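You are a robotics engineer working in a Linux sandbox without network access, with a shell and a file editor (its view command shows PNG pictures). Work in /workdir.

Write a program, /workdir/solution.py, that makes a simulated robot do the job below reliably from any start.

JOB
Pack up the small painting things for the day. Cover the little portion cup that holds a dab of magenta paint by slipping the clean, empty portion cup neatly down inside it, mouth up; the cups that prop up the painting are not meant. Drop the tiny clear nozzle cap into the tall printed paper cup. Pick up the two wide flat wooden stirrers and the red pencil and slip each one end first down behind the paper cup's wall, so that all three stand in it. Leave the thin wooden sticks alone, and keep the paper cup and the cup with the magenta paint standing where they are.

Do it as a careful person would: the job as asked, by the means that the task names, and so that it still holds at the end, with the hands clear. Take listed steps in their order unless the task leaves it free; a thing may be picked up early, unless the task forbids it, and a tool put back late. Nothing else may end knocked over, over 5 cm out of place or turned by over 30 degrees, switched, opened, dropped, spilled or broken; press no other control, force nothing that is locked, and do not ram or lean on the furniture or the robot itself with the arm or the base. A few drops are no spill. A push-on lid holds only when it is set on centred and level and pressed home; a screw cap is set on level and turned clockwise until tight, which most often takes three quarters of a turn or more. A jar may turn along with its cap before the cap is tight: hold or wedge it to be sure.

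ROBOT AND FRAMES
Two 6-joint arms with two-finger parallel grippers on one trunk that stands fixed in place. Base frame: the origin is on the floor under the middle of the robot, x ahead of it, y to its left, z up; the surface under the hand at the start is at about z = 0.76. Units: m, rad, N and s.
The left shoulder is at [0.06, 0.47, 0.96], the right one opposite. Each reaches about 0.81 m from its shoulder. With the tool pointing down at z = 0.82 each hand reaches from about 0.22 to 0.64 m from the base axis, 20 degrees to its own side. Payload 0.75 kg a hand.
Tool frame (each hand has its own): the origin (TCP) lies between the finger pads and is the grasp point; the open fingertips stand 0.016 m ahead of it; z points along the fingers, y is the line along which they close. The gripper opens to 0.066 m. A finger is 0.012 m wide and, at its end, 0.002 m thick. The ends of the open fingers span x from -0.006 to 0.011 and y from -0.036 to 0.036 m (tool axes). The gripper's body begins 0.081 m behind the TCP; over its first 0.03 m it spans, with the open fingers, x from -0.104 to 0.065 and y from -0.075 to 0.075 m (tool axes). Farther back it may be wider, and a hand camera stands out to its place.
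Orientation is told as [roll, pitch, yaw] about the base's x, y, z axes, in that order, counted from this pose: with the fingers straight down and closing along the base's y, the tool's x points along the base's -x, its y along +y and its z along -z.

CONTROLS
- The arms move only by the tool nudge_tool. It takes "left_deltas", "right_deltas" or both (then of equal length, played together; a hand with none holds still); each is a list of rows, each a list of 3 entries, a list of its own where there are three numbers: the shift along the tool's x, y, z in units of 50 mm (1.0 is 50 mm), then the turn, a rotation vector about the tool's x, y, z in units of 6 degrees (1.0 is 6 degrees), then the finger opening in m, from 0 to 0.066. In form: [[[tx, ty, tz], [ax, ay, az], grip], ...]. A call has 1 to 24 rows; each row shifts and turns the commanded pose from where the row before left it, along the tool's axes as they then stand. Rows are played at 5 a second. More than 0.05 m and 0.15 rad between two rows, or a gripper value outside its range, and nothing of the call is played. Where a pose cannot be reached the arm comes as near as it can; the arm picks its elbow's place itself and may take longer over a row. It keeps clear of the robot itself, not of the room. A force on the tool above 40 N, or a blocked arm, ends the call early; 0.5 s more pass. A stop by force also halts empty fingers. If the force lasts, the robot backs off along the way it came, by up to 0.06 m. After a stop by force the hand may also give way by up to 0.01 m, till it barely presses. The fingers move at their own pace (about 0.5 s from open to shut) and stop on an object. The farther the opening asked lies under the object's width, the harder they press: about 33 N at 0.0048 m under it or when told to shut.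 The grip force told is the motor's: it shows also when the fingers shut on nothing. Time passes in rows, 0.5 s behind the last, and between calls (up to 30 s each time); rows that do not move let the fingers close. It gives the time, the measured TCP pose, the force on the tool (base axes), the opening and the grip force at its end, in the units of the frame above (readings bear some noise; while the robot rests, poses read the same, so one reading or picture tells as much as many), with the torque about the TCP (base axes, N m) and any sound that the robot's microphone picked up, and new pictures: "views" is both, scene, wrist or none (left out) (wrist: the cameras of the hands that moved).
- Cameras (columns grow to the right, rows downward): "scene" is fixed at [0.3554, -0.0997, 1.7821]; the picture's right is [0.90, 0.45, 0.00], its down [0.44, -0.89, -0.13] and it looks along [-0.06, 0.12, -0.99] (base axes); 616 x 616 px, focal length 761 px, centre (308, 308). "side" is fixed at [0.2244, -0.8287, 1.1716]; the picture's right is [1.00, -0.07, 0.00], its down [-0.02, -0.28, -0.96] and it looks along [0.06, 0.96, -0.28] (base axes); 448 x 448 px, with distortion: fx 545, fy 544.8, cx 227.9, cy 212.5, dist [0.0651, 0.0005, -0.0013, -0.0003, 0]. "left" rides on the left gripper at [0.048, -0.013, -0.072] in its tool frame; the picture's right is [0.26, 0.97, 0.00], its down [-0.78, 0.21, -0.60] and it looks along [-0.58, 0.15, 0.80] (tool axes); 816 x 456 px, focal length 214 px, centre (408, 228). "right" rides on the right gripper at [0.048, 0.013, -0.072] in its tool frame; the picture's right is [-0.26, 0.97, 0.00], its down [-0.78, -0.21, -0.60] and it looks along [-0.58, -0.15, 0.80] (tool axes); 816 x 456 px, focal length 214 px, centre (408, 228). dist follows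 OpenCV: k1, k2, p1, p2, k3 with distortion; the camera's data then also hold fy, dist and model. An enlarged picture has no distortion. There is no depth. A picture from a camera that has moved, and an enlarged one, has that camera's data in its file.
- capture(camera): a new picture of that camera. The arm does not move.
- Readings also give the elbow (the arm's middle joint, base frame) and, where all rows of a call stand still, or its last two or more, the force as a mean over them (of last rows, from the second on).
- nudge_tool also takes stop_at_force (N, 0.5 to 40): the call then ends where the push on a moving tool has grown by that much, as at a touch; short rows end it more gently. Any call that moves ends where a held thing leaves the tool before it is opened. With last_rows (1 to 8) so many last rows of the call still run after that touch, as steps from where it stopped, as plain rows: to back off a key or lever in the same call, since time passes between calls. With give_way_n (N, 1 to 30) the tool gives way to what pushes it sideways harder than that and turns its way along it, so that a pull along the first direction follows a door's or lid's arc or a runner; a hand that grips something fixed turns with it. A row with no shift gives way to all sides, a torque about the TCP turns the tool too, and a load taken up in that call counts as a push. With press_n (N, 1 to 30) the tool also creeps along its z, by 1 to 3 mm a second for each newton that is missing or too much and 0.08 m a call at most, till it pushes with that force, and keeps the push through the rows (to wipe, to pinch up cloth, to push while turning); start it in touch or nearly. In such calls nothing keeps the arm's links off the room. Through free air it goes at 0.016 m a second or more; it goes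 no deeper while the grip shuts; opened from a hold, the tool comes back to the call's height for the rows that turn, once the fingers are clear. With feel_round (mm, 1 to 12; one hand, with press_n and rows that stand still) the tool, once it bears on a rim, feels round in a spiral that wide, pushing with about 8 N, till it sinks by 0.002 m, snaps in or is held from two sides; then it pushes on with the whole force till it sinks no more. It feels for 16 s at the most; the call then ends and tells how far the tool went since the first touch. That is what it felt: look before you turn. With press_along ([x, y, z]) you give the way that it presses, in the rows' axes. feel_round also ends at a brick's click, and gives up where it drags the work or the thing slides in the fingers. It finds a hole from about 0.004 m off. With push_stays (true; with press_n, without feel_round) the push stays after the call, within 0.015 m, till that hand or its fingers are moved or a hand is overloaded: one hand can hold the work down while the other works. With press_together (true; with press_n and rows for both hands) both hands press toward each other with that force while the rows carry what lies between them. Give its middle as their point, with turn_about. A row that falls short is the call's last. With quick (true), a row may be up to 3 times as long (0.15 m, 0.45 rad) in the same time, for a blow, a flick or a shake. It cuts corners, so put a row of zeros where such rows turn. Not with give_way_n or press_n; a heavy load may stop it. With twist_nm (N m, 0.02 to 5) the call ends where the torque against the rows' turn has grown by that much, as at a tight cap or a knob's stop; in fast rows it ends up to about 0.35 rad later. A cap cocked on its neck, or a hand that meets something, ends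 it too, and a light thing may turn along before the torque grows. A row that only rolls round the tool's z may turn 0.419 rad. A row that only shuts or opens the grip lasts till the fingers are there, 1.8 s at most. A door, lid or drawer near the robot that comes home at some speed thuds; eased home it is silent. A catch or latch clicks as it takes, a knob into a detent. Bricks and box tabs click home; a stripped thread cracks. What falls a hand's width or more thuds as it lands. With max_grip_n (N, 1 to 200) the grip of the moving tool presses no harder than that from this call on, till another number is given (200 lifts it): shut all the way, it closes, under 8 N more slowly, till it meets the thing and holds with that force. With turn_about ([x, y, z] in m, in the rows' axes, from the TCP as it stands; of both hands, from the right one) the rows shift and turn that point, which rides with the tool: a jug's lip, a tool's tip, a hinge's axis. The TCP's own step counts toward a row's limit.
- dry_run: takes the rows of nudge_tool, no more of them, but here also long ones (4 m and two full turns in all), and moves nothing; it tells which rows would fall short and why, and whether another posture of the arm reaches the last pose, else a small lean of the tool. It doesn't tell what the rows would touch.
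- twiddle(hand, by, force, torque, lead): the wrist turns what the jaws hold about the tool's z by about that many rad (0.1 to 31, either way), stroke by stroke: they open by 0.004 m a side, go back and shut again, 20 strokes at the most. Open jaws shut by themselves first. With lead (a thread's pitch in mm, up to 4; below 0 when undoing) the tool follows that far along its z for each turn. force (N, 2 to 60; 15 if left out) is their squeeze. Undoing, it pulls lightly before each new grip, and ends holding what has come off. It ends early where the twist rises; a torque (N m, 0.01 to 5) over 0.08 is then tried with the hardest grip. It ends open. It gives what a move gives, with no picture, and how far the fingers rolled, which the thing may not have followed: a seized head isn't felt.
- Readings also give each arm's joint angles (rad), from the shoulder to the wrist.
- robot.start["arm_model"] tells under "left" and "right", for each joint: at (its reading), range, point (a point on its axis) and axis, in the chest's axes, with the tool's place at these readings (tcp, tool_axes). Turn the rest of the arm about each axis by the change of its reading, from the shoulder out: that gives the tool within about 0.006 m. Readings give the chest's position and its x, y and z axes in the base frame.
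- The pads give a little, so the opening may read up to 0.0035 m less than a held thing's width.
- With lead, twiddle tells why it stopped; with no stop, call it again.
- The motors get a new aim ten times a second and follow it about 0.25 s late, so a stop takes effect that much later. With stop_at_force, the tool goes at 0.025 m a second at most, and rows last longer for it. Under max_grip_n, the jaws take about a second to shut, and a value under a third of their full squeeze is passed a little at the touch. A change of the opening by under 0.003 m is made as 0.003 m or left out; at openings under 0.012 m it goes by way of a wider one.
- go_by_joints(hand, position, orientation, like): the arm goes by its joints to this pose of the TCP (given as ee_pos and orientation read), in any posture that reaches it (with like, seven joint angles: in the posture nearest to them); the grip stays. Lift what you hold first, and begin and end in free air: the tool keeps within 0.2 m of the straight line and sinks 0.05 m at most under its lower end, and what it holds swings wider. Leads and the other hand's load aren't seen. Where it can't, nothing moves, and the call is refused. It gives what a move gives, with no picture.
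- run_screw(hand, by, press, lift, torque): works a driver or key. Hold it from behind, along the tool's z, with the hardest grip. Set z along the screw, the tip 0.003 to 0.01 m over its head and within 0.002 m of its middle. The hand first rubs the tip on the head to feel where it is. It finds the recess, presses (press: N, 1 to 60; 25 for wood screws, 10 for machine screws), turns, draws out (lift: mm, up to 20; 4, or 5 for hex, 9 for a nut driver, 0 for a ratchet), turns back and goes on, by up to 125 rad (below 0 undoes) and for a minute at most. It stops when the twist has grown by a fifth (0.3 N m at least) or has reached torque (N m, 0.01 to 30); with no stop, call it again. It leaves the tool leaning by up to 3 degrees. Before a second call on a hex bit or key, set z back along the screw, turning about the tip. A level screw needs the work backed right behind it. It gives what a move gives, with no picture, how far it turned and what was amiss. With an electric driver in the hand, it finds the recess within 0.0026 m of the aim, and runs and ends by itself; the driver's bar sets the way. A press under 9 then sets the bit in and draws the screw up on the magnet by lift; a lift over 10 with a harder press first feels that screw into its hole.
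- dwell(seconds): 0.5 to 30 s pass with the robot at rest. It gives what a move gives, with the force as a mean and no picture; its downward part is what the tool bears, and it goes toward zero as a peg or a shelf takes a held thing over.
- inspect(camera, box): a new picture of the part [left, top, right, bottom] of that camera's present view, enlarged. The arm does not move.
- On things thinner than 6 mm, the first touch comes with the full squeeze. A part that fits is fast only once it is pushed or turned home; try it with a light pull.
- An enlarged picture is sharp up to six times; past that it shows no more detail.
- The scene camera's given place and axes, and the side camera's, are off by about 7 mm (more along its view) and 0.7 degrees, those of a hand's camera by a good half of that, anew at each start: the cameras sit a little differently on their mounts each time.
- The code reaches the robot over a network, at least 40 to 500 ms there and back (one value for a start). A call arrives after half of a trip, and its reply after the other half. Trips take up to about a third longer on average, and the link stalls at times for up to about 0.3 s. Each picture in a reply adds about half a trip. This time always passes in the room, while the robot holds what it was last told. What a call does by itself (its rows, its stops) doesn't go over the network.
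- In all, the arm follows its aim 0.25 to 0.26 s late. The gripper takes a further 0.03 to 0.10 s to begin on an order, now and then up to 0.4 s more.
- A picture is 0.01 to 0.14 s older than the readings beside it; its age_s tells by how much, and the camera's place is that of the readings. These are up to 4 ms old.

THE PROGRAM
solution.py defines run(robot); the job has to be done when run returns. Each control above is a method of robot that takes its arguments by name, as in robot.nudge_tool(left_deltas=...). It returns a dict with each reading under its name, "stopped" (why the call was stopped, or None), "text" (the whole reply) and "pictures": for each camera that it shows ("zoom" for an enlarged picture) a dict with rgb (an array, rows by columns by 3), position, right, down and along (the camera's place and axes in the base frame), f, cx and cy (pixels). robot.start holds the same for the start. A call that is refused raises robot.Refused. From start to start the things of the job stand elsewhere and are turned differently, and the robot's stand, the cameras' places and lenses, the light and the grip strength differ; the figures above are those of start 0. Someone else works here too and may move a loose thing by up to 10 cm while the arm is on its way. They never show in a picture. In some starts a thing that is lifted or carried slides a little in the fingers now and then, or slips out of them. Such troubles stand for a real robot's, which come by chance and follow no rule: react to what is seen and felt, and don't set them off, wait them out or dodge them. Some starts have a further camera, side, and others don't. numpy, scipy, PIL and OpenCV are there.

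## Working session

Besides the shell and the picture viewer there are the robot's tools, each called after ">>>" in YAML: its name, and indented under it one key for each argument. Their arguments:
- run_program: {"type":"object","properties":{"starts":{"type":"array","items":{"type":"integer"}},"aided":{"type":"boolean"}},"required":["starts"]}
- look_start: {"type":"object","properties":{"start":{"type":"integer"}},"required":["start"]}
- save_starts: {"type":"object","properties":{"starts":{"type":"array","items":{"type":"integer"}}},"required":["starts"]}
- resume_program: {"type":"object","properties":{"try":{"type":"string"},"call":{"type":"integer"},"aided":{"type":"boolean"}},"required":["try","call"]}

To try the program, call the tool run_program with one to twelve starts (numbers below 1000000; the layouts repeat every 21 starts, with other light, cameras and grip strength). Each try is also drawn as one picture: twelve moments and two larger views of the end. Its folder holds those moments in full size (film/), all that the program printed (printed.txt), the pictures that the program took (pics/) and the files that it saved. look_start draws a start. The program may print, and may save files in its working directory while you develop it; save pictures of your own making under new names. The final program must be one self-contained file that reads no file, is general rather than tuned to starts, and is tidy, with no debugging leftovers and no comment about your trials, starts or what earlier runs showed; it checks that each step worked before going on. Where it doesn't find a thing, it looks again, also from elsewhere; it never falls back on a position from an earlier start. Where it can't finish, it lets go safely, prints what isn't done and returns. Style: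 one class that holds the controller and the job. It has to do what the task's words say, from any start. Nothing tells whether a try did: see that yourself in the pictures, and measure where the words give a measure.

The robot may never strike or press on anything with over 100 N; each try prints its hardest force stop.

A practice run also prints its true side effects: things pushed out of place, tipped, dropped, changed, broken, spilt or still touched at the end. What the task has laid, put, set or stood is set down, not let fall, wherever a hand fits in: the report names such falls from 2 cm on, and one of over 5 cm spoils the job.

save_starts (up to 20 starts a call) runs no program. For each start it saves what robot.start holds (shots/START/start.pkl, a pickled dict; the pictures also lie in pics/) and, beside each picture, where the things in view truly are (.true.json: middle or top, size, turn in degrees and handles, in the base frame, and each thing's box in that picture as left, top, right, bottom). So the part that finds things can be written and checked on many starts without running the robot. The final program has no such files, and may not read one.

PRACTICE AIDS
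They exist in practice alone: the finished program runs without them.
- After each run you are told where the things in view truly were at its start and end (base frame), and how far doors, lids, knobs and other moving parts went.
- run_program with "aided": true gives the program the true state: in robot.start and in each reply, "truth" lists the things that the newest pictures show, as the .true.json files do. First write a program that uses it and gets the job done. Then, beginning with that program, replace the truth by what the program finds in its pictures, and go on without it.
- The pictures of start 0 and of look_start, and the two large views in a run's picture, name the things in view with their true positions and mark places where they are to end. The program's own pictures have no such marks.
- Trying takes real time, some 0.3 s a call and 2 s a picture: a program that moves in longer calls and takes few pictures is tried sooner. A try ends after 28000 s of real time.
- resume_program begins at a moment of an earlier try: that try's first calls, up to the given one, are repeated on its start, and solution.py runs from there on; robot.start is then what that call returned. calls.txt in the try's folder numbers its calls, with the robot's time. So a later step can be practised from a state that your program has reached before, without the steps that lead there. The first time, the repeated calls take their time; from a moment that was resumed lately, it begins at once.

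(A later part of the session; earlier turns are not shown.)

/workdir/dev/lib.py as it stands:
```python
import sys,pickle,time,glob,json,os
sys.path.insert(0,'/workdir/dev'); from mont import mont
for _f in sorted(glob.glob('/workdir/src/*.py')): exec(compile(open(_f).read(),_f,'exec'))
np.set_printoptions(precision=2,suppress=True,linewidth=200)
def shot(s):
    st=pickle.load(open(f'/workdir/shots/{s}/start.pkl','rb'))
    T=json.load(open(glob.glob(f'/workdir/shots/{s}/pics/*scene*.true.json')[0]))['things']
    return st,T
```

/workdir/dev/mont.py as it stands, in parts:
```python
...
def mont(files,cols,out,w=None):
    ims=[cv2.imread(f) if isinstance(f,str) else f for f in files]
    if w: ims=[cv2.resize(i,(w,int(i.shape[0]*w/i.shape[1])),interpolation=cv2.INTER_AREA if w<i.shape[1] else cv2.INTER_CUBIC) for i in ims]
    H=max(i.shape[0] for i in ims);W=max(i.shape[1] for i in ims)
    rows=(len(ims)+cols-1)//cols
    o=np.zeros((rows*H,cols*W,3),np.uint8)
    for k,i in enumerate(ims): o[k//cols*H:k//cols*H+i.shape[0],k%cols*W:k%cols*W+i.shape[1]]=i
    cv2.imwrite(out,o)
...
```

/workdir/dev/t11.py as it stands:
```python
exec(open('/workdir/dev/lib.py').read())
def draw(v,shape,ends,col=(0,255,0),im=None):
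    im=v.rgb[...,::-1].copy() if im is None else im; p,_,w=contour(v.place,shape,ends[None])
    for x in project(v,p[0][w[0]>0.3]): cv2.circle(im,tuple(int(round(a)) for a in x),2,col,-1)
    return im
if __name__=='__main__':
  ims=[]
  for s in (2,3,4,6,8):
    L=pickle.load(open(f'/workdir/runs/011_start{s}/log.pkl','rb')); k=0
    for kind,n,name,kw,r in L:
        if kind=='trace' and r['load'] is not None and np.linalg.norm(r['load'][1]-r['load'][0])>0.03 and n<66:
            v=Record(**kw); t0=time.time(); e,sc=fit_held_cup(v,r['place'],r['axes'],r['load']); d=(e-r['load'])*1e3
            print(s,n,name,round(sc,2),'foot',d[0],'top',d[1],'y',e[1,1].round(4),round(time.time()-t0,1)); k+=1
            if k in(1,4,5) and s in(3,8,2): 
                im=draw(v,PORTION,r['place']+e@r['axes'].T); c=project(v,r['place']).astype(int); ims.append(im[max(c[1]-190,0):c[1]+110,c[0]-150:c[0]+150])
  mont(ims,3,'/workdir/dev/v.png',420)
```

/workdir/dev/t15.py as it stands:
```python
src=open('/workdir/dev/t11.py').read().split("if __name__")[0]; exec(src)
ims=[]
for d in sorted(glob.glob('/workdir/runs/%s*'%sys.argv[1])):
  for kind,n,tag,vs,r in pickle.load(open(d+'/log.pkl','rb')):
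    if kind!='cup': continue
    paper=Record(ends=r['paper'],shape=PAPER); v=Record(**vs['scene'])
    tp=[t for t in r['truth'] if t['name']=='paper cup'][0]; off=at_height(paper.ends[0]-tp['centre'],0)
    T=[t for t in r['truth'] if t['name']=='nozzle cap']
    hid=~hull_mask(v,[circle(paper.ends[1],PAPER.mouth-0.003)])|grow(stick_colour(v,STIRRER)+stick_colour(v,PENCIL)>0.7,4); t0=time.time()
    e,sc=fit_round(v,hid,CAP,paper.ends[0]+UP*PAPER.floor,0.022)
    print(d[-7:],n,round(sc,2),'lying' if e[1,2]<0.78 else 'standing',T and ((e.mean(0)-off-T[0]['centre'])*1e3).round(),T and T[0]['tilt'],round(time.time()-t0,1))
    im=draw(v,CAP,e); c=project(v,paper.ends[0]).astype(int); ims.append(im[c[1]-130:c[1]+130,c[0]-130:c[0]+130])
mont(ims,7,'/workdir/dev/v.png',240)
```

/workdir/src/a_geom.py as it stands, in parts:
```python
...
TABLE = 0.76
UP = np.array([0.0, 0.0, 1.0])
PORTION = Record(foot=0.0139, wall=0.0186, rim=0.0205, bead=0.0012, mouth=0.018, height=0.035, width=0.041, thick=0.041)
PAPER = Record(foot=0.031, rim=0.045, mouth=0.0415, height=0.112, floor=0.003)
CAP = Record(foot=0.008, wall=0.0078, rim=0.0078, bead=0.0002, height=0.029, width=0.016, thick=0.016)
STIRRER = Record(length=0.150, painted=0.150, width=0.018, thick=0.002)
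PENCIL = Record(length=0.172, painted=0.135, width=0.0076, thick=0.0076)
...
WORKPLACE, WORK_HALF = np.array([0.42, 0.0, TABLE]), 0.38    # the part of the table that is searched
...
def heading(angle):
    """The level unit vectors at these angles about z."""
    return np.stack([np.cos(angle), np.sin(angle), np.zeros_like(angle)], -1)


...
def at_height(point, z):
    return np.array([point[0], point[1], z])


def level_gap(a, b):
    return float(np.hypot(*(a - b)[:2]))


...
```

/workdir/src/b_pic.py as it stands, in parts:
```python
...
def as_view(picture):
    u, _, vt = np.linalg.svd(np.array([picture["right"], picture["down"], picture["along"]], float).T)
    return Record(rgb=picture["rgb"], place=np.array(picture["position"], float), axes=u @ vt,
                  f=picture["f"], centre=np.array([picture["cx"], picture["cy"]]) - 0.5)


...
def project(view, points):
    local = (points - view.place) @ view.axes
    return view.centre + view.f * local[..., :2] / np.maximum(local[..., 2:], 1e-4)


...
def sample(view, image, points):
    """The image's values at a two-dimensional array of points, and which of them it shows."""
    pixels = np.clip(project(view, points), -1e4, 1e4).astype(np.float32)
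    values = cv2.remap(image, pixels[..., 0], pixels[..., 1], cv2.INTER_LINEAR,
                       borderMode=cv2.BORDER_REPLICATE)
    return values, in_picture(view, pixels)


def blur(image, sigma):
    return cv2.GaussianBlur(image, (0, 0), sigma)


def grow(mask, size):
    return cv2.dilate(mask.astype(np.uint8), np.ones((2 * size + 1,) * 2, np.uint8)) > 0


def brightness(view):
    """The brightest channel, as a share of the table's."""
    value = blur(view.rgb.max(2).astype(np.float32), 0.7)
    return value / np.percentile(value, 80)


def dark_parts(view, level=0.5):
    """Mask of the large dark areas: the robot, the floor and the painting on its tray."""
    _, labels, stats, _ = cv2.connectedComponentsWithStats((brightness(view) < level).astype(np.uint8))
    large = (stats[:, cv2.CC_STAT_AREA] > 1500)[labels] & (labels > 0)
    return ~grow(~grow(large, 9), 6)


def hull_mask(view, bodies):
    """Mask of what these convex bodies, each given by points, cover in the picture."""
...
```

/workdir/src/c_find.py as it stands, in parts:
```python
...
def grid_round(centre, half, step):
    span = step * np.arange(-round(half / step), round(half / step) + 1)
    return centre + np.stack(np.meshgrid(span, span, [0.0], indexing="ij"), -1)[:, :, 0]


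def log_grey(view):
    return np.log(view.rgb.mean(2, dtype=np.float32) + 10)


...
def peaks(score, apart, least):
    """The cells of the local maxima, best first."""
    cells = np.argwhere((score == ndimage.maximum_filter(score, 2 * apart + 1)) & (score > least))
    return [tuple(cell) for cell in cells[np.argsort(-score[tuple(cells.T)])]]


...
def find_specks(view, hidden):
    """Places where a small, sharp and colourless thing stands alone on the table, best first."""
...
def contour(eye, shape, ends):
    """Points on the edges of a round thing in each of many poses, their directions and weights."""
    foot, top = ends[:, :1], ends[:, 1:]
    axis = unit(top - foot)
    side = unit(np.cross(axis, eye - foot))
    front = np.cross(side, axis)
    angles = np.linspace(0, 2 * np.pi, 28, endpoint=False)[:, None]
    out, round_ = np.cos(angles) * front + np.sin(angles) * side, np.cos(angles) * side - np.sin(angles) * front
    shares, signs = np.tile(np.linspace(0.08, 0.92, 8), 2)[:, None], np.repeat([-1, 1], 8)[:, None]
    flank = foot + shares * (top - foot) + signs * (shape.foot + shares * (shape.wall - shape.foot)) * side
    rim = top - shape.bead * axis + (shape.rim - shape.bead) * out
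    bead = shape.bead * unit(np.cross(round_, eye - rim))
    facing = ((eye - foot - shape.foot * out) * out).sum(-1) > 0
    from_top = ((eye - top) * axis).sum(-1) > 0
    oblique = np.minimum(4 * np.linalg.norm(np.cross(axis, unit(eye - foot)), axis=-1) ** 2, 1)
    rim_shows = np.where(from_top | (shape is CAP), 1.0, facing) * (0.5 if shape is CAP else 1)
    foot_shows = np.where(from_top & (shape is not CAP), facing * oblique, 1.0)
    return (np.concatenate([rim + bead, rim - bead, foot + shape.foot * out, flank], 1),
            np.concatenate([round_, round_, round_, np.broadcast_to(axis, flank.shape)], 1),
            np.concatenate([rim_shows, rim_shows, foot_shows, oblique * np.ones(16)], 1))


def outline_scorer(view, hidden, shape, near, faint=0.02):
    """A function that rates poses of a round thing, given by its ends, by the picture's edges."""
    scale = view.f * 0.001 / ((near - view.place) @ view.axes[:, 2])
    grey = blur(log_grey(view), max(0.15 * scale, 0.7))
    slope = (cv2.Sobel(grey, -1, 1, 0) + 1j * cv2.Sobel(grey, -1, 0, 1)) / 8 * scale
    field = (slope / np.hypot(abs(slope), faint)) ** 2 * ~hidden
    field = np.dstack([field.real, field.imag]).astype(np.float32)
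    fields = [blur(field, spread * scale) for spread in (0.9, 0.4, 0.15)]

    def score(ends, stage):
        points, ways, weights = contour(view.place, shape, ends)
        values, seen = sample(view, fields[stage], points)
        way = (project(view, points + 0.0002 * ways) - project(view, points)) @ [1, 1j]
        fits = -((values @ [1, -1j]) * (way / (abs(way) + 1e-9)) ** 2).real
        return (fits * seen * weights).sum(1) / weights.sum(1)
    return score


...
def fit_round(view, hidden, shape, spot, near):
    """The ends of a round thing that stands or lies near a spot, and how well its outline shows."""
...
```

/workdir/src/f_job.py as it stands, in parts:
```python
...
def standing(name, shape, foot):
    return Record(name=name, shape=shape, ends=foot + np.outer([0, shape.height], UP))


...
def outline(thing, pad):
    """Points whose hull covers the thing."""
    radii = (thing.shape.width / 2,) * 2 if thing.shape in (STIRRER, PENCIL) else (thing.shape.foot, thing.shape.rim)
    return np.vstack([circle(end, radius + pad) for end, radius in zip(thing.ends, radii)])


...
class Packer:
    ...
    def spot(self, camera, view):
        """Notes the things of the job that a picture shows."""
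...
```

View /workdir/dev/v.png

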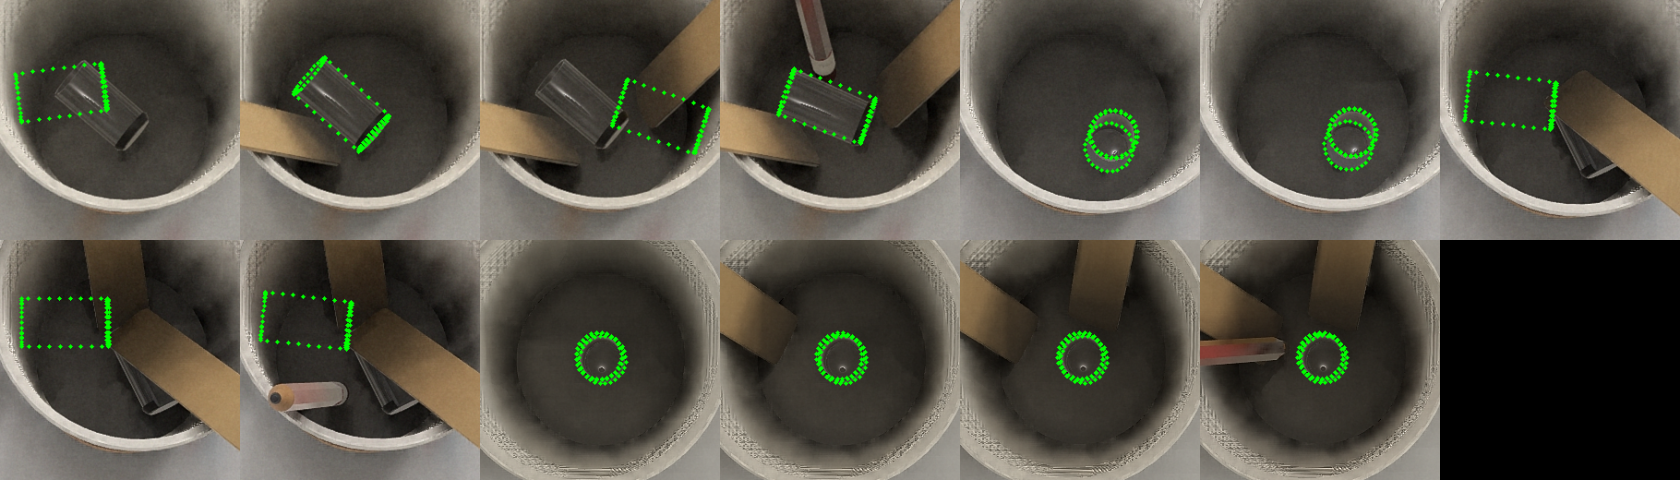

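```bash
cd /workdir; python3 - <<'E'
p='src/c_find.py'; s=open(p).read()
s=s.replace("field = (slope / np.hypot(abs(slope), faint)) ** 2 * ~hidden\n    field = np.dstack","field = (slope / np.hypot(abs(slope), np.hypot(faint, 1.2 * blur(abs(slope), 1.5 * scale)))) ** 2 * ~hidden\n    field = np.dstack")
s=s.replace("foot_shows, oblique * np.ones(16)], 1))","foot_shows, oblique * np.full(16, 4.0 if shape is CAP else 1)], 1))")
open(p,'w').write(s)
E
python3 dev/t13.py | cut -c1-150; python3 dev/t15.py 012; cat > dev/t16.py <<'E'
src=open('/workdir/dev/t11.py').read().split("if __name__")[0]; exec(src)
# all zooms taken for the cap: fit_round against truth
for d in sorted(glob.glob('/workdir/runs/%s*'%sys.argv[1])):
  truth={}; o=[]; L=pickle.load(open(d+'/log.pkl','rb')); 
  for kind,n,name,kw,r in L:
    if kind=='call' and r.get('truth'):
        for t in r['truth']: truth[t['name']]=t
    if kind=='zoom' and abs(np.ptp(r['points'][:,2])-CAP.height)<1e-4 and len(r['points'])==48 and n<int(sys.argv[2]):
        v=Record(**kw); spot=r['points'][:24].mean(0); near=r['points'][0,0]-spot[0]-0.016
        e,sc=fit_round(v,np.zeros(v.rgb.shape[:2],bool),CAP,spot,near); c=np.array(truth['nozzle cap']['centre']); real=level_gap(c,spot)<0.022
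        o.append(f"{name[0]}{n}:{sc:.2f}"+(('L' if e[1,2]<0.78 else 'S')+str(truth['nozzle cap']['tilt'])+str(((e.mean(0)-c)[:2]*1e3).round().astype(int)) if real else ''))
  print(d[-7:],' '.join(o))
E
python3 dev/t16.py 012 135
```

```text
2 50 beside 0.48 foot [-1.35 -0.04  0.45] top [-0.84 -0.03  0.37] | lower 0.48 [-0.42  0.3  -0.19] offset [-23.22  -2.32  -5.97] 1.3
2 53 lower 0.48 foot [-0.89 -0.07  0.11] top [-0.65 -0.05  0.06] | lower 0.31 [0.12 0.43 0.06] offset [-1.47 -1.21 -4.58] 1.2
3 50 beside 0.44 foot [-1.84 -0.01 -0.25] top [-1.07 -0.05 -0.44] | lower 0.48 [-0.41  0.13 -0.43] offset [-24.94  -1.25  -5.25] 1.3
3 54 lower 0.47 foot [-1.56 -0.08 -0.46] top [-0.95 -0.12 -0.62] | lower 0.27 [ 0.5  -0.06 -0.22] offset [-3.12 -0.74 -5.37] 1.1
4 49 beside 0.49 foot [-0.62  0.08 -0.1 ] top [-0.39  0.05 -0.12] | lower 0.51 [-0.33  0.04 -0.26] offset [-22.92  -1.23 -11.34] 1.3
4 55 lower 0.49 foot [-0.24 -0.01 -0.4 ] top [-0.23 -0.01 -0.4 ] | lower 0.26 [ 0.12  0.15 -0.01] offset [-0.91 -0.63 -5.49] 1.1
6 51 beside 0.44 foot [ 0.25 -0.18  0.11] top [ 0.62 -0.16  0.01] | lower 0.47 [-0.43  0.12 -0.42] offset [-23.08   1.03  -7.2 ] 1.2
6 58 lower 0.44 foot [ 0.45 -0.19  0.01] top [ 0.67 -0.16 -0.05] | lower 0.24 [ 0.08  0.46 -0.13] offset [-0.32 -0.67 -5.17] 1.0
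8 53 beside 0.5 foot [-1.18 -0.05 -2.39] top [-0.3  -0.03 -2.53] | lower 0.53 [-0.33  0.01 -0.37] offset [-23.12  -0.62  -9.12] 1.2
8 56 lower 0.52 foot [-0.78 -0.05 -2.73] top [-0.19 -0.04 -2.82] | lower 0.29 [1.01 0.21 0.02] offset [-2.53  1.06 -8.58] 1.1
_start1 101 0.48 lying [-0. -1. -1.] 90 1.8
_start1 137 0.49 lying [-1. -0. -1.] 90 1.8
_start1 173 0.46 lying [-1. -0. -1.] 90 1.8
_start1 212 0.39 lying [-1. -0. -1.] 90 1.8
_start8 114 0.35 standing [ 0.  0. -3.] 0 1.8
_start8 143 0.36 standing [-0.  1. -3.] 0 1.8
_start8 186 0.25 lying [ 2. -1. -1.] 90 1.8
_start8 223 0.21 lying [ 0.  1. -1.] 90 1.7
_start8 265 0.21 lying [ 0. -0. -1.] 90 1.4
_start9 155 0.46 standing [-1. -0. -3.] 0 1.5
_start9 193 0.45 standing [-1.  0. -3.] 0 1.4
_start9 231 0.43 standing [-1.  0. -2.] 0 1.4
_start9 271 0.43 standing [-1.  0. -3.] 0 1.7
_start1 s4:0.42S0[ 9 -5] s34:0.45S0[ 2 -2] s67:0.43S0[ 2 -2] r71:0.46S0[ 1 -3] r73:0.50S0[ 1 -2]
_start6 s4:0.19 s5:0.44S0[-8 11] s35:0.18 s36:0.44S0[-8  1] s86:0.46S0[-8  0] r90:0.40S0[-8  1] r92:0.16 s99:0.18 s100:0.46L89[-7  2] s101:0.18 s102:0.22 s103:0.13 l106:0.11 l107:0.13 l108:0.13 l109:0.15 l110:0.11 l113:0.10 l114:0.16 l115:0.13 l116:0.15 l117:0.11 l120:0.13 l121:0.10 l122:0.16 l123:0.12 l124:0.29 l127:0.10 l128:0.10 l129:0.20 l130:0.20 l131:0.26 l134:0.09
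_start8 s4:0.38S0[-4 10] s34:0.45S0[-1  0] s72:0.44S0[-1  0] r76:0.46S0[-1  0] r78:0.19 s85:0.45S0[-1  0] r89:0.47S0[-1 -1] r91:0.46S0[-2  0]
_start9 s4:0.10 s5:0.22 s6:0.25 s7:0.23 s8:0.25 s38:0.10 s39:0.25 s40:0.26 s41:0.22 s42:0.18 s79:0.10 s80:0.25 s81:0.22 s82:0.22 s83:0.23 l86:0.12 l87:0.13 l88:0.12 l89:0.13 l90:0.17 l93:0.12 l94:0.17 l95:0.14 l96:0.11 l97:0.09 l100:0.22 l101:0.16 l102:0.15 l103:0.13 l104:0.26 l107:0.11 l108:0.12 l109:0.09 l110:0.13 l111:0.29 l114:0.12 l115:0.22 l116:0.12 l117:0.18 l118:0.25 r123:0.27 r124:0.10 r125:0.34S0[-2  2] r131:0.38S0[-2  1] r133:0.25S0[-2  2]
```

```bash
cd /workdir; python3 - <<'E'
exec(open('/workdir/dev/lib.py').read())
L=pickle.load(open('runs/012_start9/log.pkl','rb')); ims=[]
for kind,n,name,kw,r in L:
    if kind=='survey' and n<45 and n>20:
        v=Record(**kw); c=project(v,np.array([0.238,-0.091,0.775])).astype(int); ims.append(v.rgb[...,::-1].copy()); ims.append(cv2.resize(v.rgb[c[1]-40:c[1]+40,c[0]-40:c[0]+40,::-1],(616,616),interpolation=cv2.INTER_CUBIC))
    if kind=='zoom' and n in(123,125,131,133): ims.append(kw['rgb'][:,180:636,::-1].copy())
mont(ims,3,'dev/v.png',450)
E
```

```text
(no output)
```

View /workdir/dev/v.png

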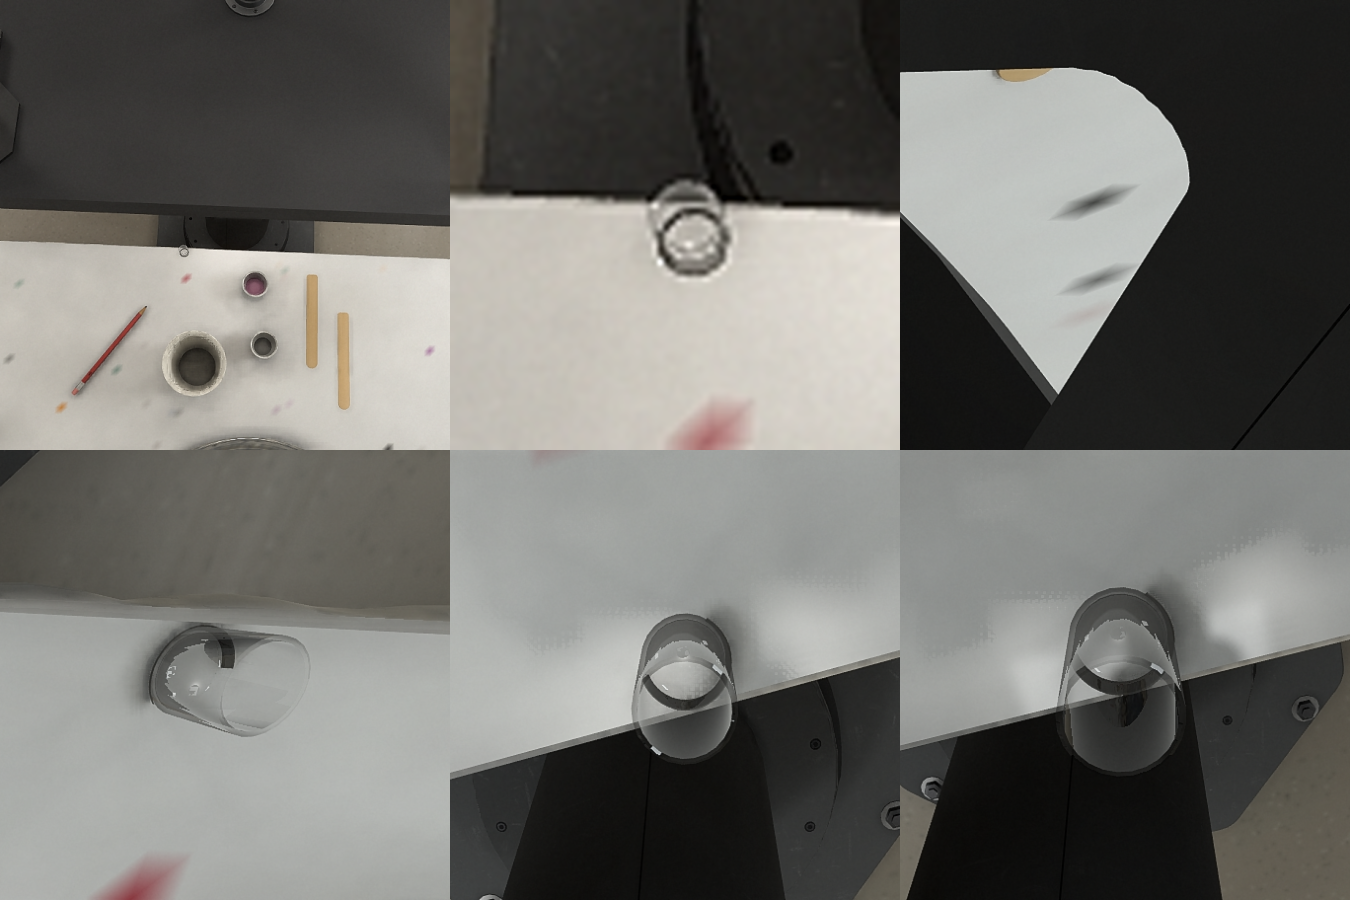

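```bash
cd /workdir; cat > dev/t17.py <<'E'
exec(open('/workdir/dev/lib.py').read())
def specks2(view, hidden):
    grid = grid_round(WORKPLACE + UP * 0.005, WORK_HALF, 0.001)
    grey = log_grey(view)
    fine = blur(grey, 0.6) - blur(grey, 1.4)
    slope = cv2.Sobel(fine, -1, 1, 0) + 1j * cv2.Sobel(fine, -1, 0, 1)
    field = (slope / np.hypot(abs(slope), F)) ** 2 * ~hidden
    parts, seen = sample(view, np.dstack([abs(field), field.real, field.imag]).astype(np.float32), grid)
    def corner(s):
        size, a, b = np.moveaxis(blur(parts, s), -1, 0); return size - np.hypot(a, b)
    table = sample(view, cv2.medianBlur(np.uint8(brightness(view) > 0.65), 7).astype(np.float32), grid)[0] > 0.5
    score = (corner(5) - K*corner(14)) * table * seen
    return [(at_height(grid[cell], TABLE),score[cell]) for cell in peaks(score, 15, 0.01)]
D=[]
for s in range(40):
    st,T=shot(s); v=as_view(st['pictures']['scene']); c=[t for t in T if 'cap' in t['name']]
    if not c: continue
    th=[]
    for t in T:
        if t['name'] in('clean portion cup','paper cup'): th.append(standing('',PORTION if 'clean' in t['name'] else PAPER,at_height(t['centre'],TABLE)))
        if t['name'] in('pencil','wide stirrer'): sh=PENCIL if t['name']=='pencil' else STIRRER; th.append(Record(shape=sh,ends=t['centre']+np.outer([-.5,.5],heading(np.radians(t['yaw'])))*sh.length))
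    D.append((f's{s}',v,hull_mask(v,[outline(t,0.014) for t in th]),np.array(c[0]['centre'])))
for run,nn in(('012_start9',42),('012_start6',103)):
    for kind,n,name,kw,r in pickle.load(open(f'runs/{run}/log.pkl','rb')):
        if kind=='call' and r.get('truth'): c=[t for t in r['truth'] if 'cap' in t['name']] or c
        if kind=='survey' and n==nn:
            v=Record(**kw); sh={'paper':PAPER,'wide ':STIRRER,'penci':PENCIL}
            D.append((run,v,hull_mask(v,[outline(Record(shape=sh.get(nm[:5],PORTION),ends=e),0.004) for nm,e in r['things']]),np.array(c[0]['centre'])))
def rank(c,t): 
    k=[i for i,p in enumerate(c) if level_gap(p,t)<0.025]; return k[0] if k else 99
print('old',[rank(find_specks(v,h|grow(dark_parts(v,0.65),2)),t) for _,v,h,t in D])
for F,K in((0.1,1),(0.2,1),(0.2,0.5),(0.1,1.5),(0.05,1)):
    R=[specks2(v,h) for _,v,h,t in D]
    print(F,K,[rank([p for p,_ in r],d[3]) for r,d in zip(R,D)])
E
python3 dev/t17.py
```

```text
old [1, 0, 2, 0, 0, 0, 0, 2, 0, 8, 0, 1, 0, 1, 0, 2, 0, 0, 0, 0, 0, 0, 0, 1, 0, 0, 0, 1, 0, 3, 37, 2, 1, 1, 0, 2, 99, 5, 0, 0, 67, 1]
0.1 1 [1, 0, 0, 0, 0, 0, 1, 0, 0, 0, 0, 0, 0, 0, 0, 0, 0, 0, 1, 0, 0, 0, 0, 1, 0, 0, 0, 2, 0, 0, 2, 2, 0, 0, 0, 0, 0, 2, 0, 0, 0, 0]
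0.2 1 [1, 0, 0, 0, 0, 0, 1, 2, 0, 0, 0, 0, 0, 0, 0, 0, 0, 0, 1, 0, 0, 1, 0, 2, 0, 0, 0, 3, 1, 1, 11, 4, 0, 0, 0, 0, 0, 2, 0, 0, 0, 1]
0.2 0.5 [9, 1, 3, 0, 0, 0, 3, 6, 1, 0, 1, 0, 0, 4, 0, 2, 0, 0, 1, 0, 0, 4, 0, 7, 2, 0, 1, 4, 1, 2, 99, 5, 5, 0, 1, 5, 0, 12, 0, 1, 0, 4]
0.1 1.5 [1, 0, 0, 0, 0, 0, 3, 0, 0, 5, 0, 0, 0, 0, 1, 0, 0, 0, 1, 0, 0, 0, 0, 0, 0, 0, 0, 6, 0, 0, 7, 4, 0, 0, 0, 0, 4, 2, 0, 0, 0, 0]
0.05 1 [1, 0, 0, 0, 0, 0, 2, 0, 0, 0, 0, 0, 0, 0, 1, 0, 0, 0, 1, 0, 0, 0, 0, 0, 0, 0, 0, 1, 0, 0, 1, 2, 0, 0, 0, 0, 0, 2, 0, 0, 0, 0]
```

```bash
cd /workdir; cat > dev/slips.py <<'E'
exec(open('/workdir/dev/lib.py').read())
for pre in sys.argv[1:]:
 for d in sorted(glob.glob('/workdir/runs/%s*'%pre)):
  L=[e for e in pickle.load(open(d+'/log.pkl','rb')) if e[0]=='call' and 'left_ee_pos' in e[4]]
  for i,(k,n,name,kw,r) in enumerate(L):
    if r.get('stopped'):
        a='left' if 'left_deltas' in kw else 'right'; print(d[-11:],r['stopped'][:60])
        for k,n,name,kw,r in L[i-5:i+1]:
            p=np.array(r[a+'_ee_pos']); T=[t for t in r.get('truth') or [] if np.linalg.norm(t['centre']-p)<0.12 and 'stirrer' in t['name']]
            print('  ',n,r['time_s'],len(kw.get(a+'_deltas',[])),p*1e3,r[a+'_width'],r[a+'_gripper_force'],r[a+'_ft_force'],[(t['centre'],t['tilt']) for t in T][-2:])
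E
python3 dev/slips.py 011 012; grep -n "touch\|taken" runs/012_start8/out.txt | cut -c1-110 | sed -n '3,16p'
```

```text
/011_start6 stopped in row 9 (left hand): the held thing left the tool; 
   98 196.4 6 [362.5 130.5 778.7] 0.0348 0.1 [1.9, -3.6, 7.6] [([0.43, 0.136, 0.761], 0), ([0.39, 0.07, 0.761], 0)]
   99 197.4 2 [362.5 130.4 778.6] 0.0348 0.1 [0.7, -2.9, 11.3] [([0.43, 0.136, 0.761], 0), ([0.39, 0.07, 0.761], 0)]
   100 198.2 1 [362.5 130.4 778.6] 0.0348 1.0 [0.2, -2.5, 7.2] [([0.43, 0.136, 0.761], 0), ([0.39, 0.07, 0.761], 0)]
   101 200.2 3 [362.6 131.6 778.6] 0.0172 16.6 [-3.2, 4.9, 5.0] [([0.43, 0.136, 0.761], 0), ([0.39, 0.07, 0.761], 0)]
   103 202.2 6 [362.9 132.1 797.2] 0.0172 16.6 [0.3, 0.9, -9.8] [([0.43, 0.137, 0.776], 2), ([0.39, 0.07, 0.761], 0)]
   104 205.4 9 [362.2 133.  866.5] 0.0 0.2 [-1.6, 2.9, -0.6] [([0.41, 0.14, 0.761], 0)]
/011_start8 stopped in row 5 (left hand): the held thing left the tool; 
   136 263.5 6 [506.2 174.9 775.8] 0.0337 0.1 [2.3, -1.6, 9.3] [([0.448, 0.19, 0.761], 0)]
   137 264.6 2 [506.3 174.8 775.7] 0.0338 0.2 [3.3, -1.7, 11.3] [([0.448, 0.19, 0.761], 0)]
   138 265.5 1 [506.3 174.8 775.7] 0.0338 0.3 [2.1, -1.1, 8.9] [([0.448, 0.19, 0.761], 0)]
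   139 267.5 3 [507.  177.6 775.7] 0.0172 16.1 [-6.1, 6.3, 8.6] [([0.448, 0.194, 0.761], 0)]
   141 269.6 6 [505.1 176.6 792.5] 0.0172 15.8 [5.5, -2.4, -8.5] [([0.446, 0.193, 0.778], 1)]
   142 271.7 9 [504.4 176.9 824.6] 0.0 2.5 [-7.0, 3.8, -0.6] [([0.447, 0.194, 0.761], 0)]
/012_start8 stopped in row 5 (left hand): the held thing left the tool; 
   128 241.3 6 [451.2 121.4 775.7] 0.0346 0.0 [-11.1, 7.5, 6.4] [([0.448, 0.19, 0.761], 0), ([0.39, 0.12, 0.761], 0)]
   129 242.4 2 [451.3 121.2 775.6] 0.0343 0.1 [-6.5, 5.9, 9.6] [([0.448, 0.19, 0.761], 0), ([0.39, 0.12, 0.761], 0)]
   130 243.3 1 [451.3 121.3 775.6] 0.0344 0.1 [-10.4, 7.0, 5.7] [([0.448, 0.19, 0.761], 0), ([0.39, 0.12, 0.761], 0)]
   131 245.6 3 [452.1 120.8 775.5] 0.0172 15.9 [10.3, -10.1, 7.7] [([0.448, 0.19, 0.761], 0), ([0.39, 0.121, 0.761], 0)]
   133 247.7 6 [451.2 123.  791.2] 0.0172 16.3 [-0.4, 0.0, -9.3] [([0.448, 0.19, 0.761], 0), ([0.389, 0.123, 0.777], 1)]
   134 249.8 9 [450.6 124.2 831.7] 0.0001 0.1 [4.2, -3.0, 0.6] [([0.448, 0.19, 0.761], 0), ([0.392, 0.125, 0.761], 0)]
50:[128] touch0 [-1.93  0.74  0.73]
51:[129] touch [-1.83  0.54  0.63]
52:[131] taken left [451.35 120.36 776.95] w 17.2 F [ 10.3 -10.1   7.7] 15.9
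62:[157] touch0 [-0.19  0.78  0.6 ]
63:[158] touch [-0.09  0.68  0.5 ]
64:[160] taken left [446.51 125.48 776.4 ] w 17.2 F [-8.6  7.4  5.5] 15.9
79:[195] touch0 [-0.55 -1.59  0.45]
80:[196] touch [-0.45 -1.59  0.36]
81:[198] taken left [387.07 205.35 776.77] w 17.2 F [ 3.7 -1.2  6.8] 15.1
96:[237] touch0 [0.87 0.21 0.98]
97:[238] touch [1.06 0.11 0.78]
98:[240] taken right [ 451.37 -267.49  776.58] w 6.2 F [6.3 3.5 4.3] 29.5
```

```bash
cd /workdir; for d in runs/011_start* runs/012_start*; do echo $d $(grep -E "plan .* [01] -?1 |STOPPED" $d/out.txt | awk '{ if ($2=="STOPPED") printf "SLIP | "; else printf "%s,%s ", $6,$7 }'); done
```

```text
runs/011_start1 1,0.209 1,0.0 -1,0.209
runs/011_start2 1,0.209 1,0.209 1,0.0
runs/011_start3 1,0.209 -1,0.209 1,0.0
runs/011_start4 1,0.209 1,0.209 -1,0.0
runs/011_start6 1,0.209 SLIP | 1,0.209 1,0.0
runs/011_start8 1,0.0 1,0.0 SLIP |
runs/012_start1 1,0.209 1,0.209 -1,0.0
runs/012_start6 1,0.209 1,0.0 1,0.0
runs/012_start8 1,0.209 SLIP | -1,0.0 1,0.209 1,0.0
runs/012_start9 1,0.209 1,0.209 1,0.0
```

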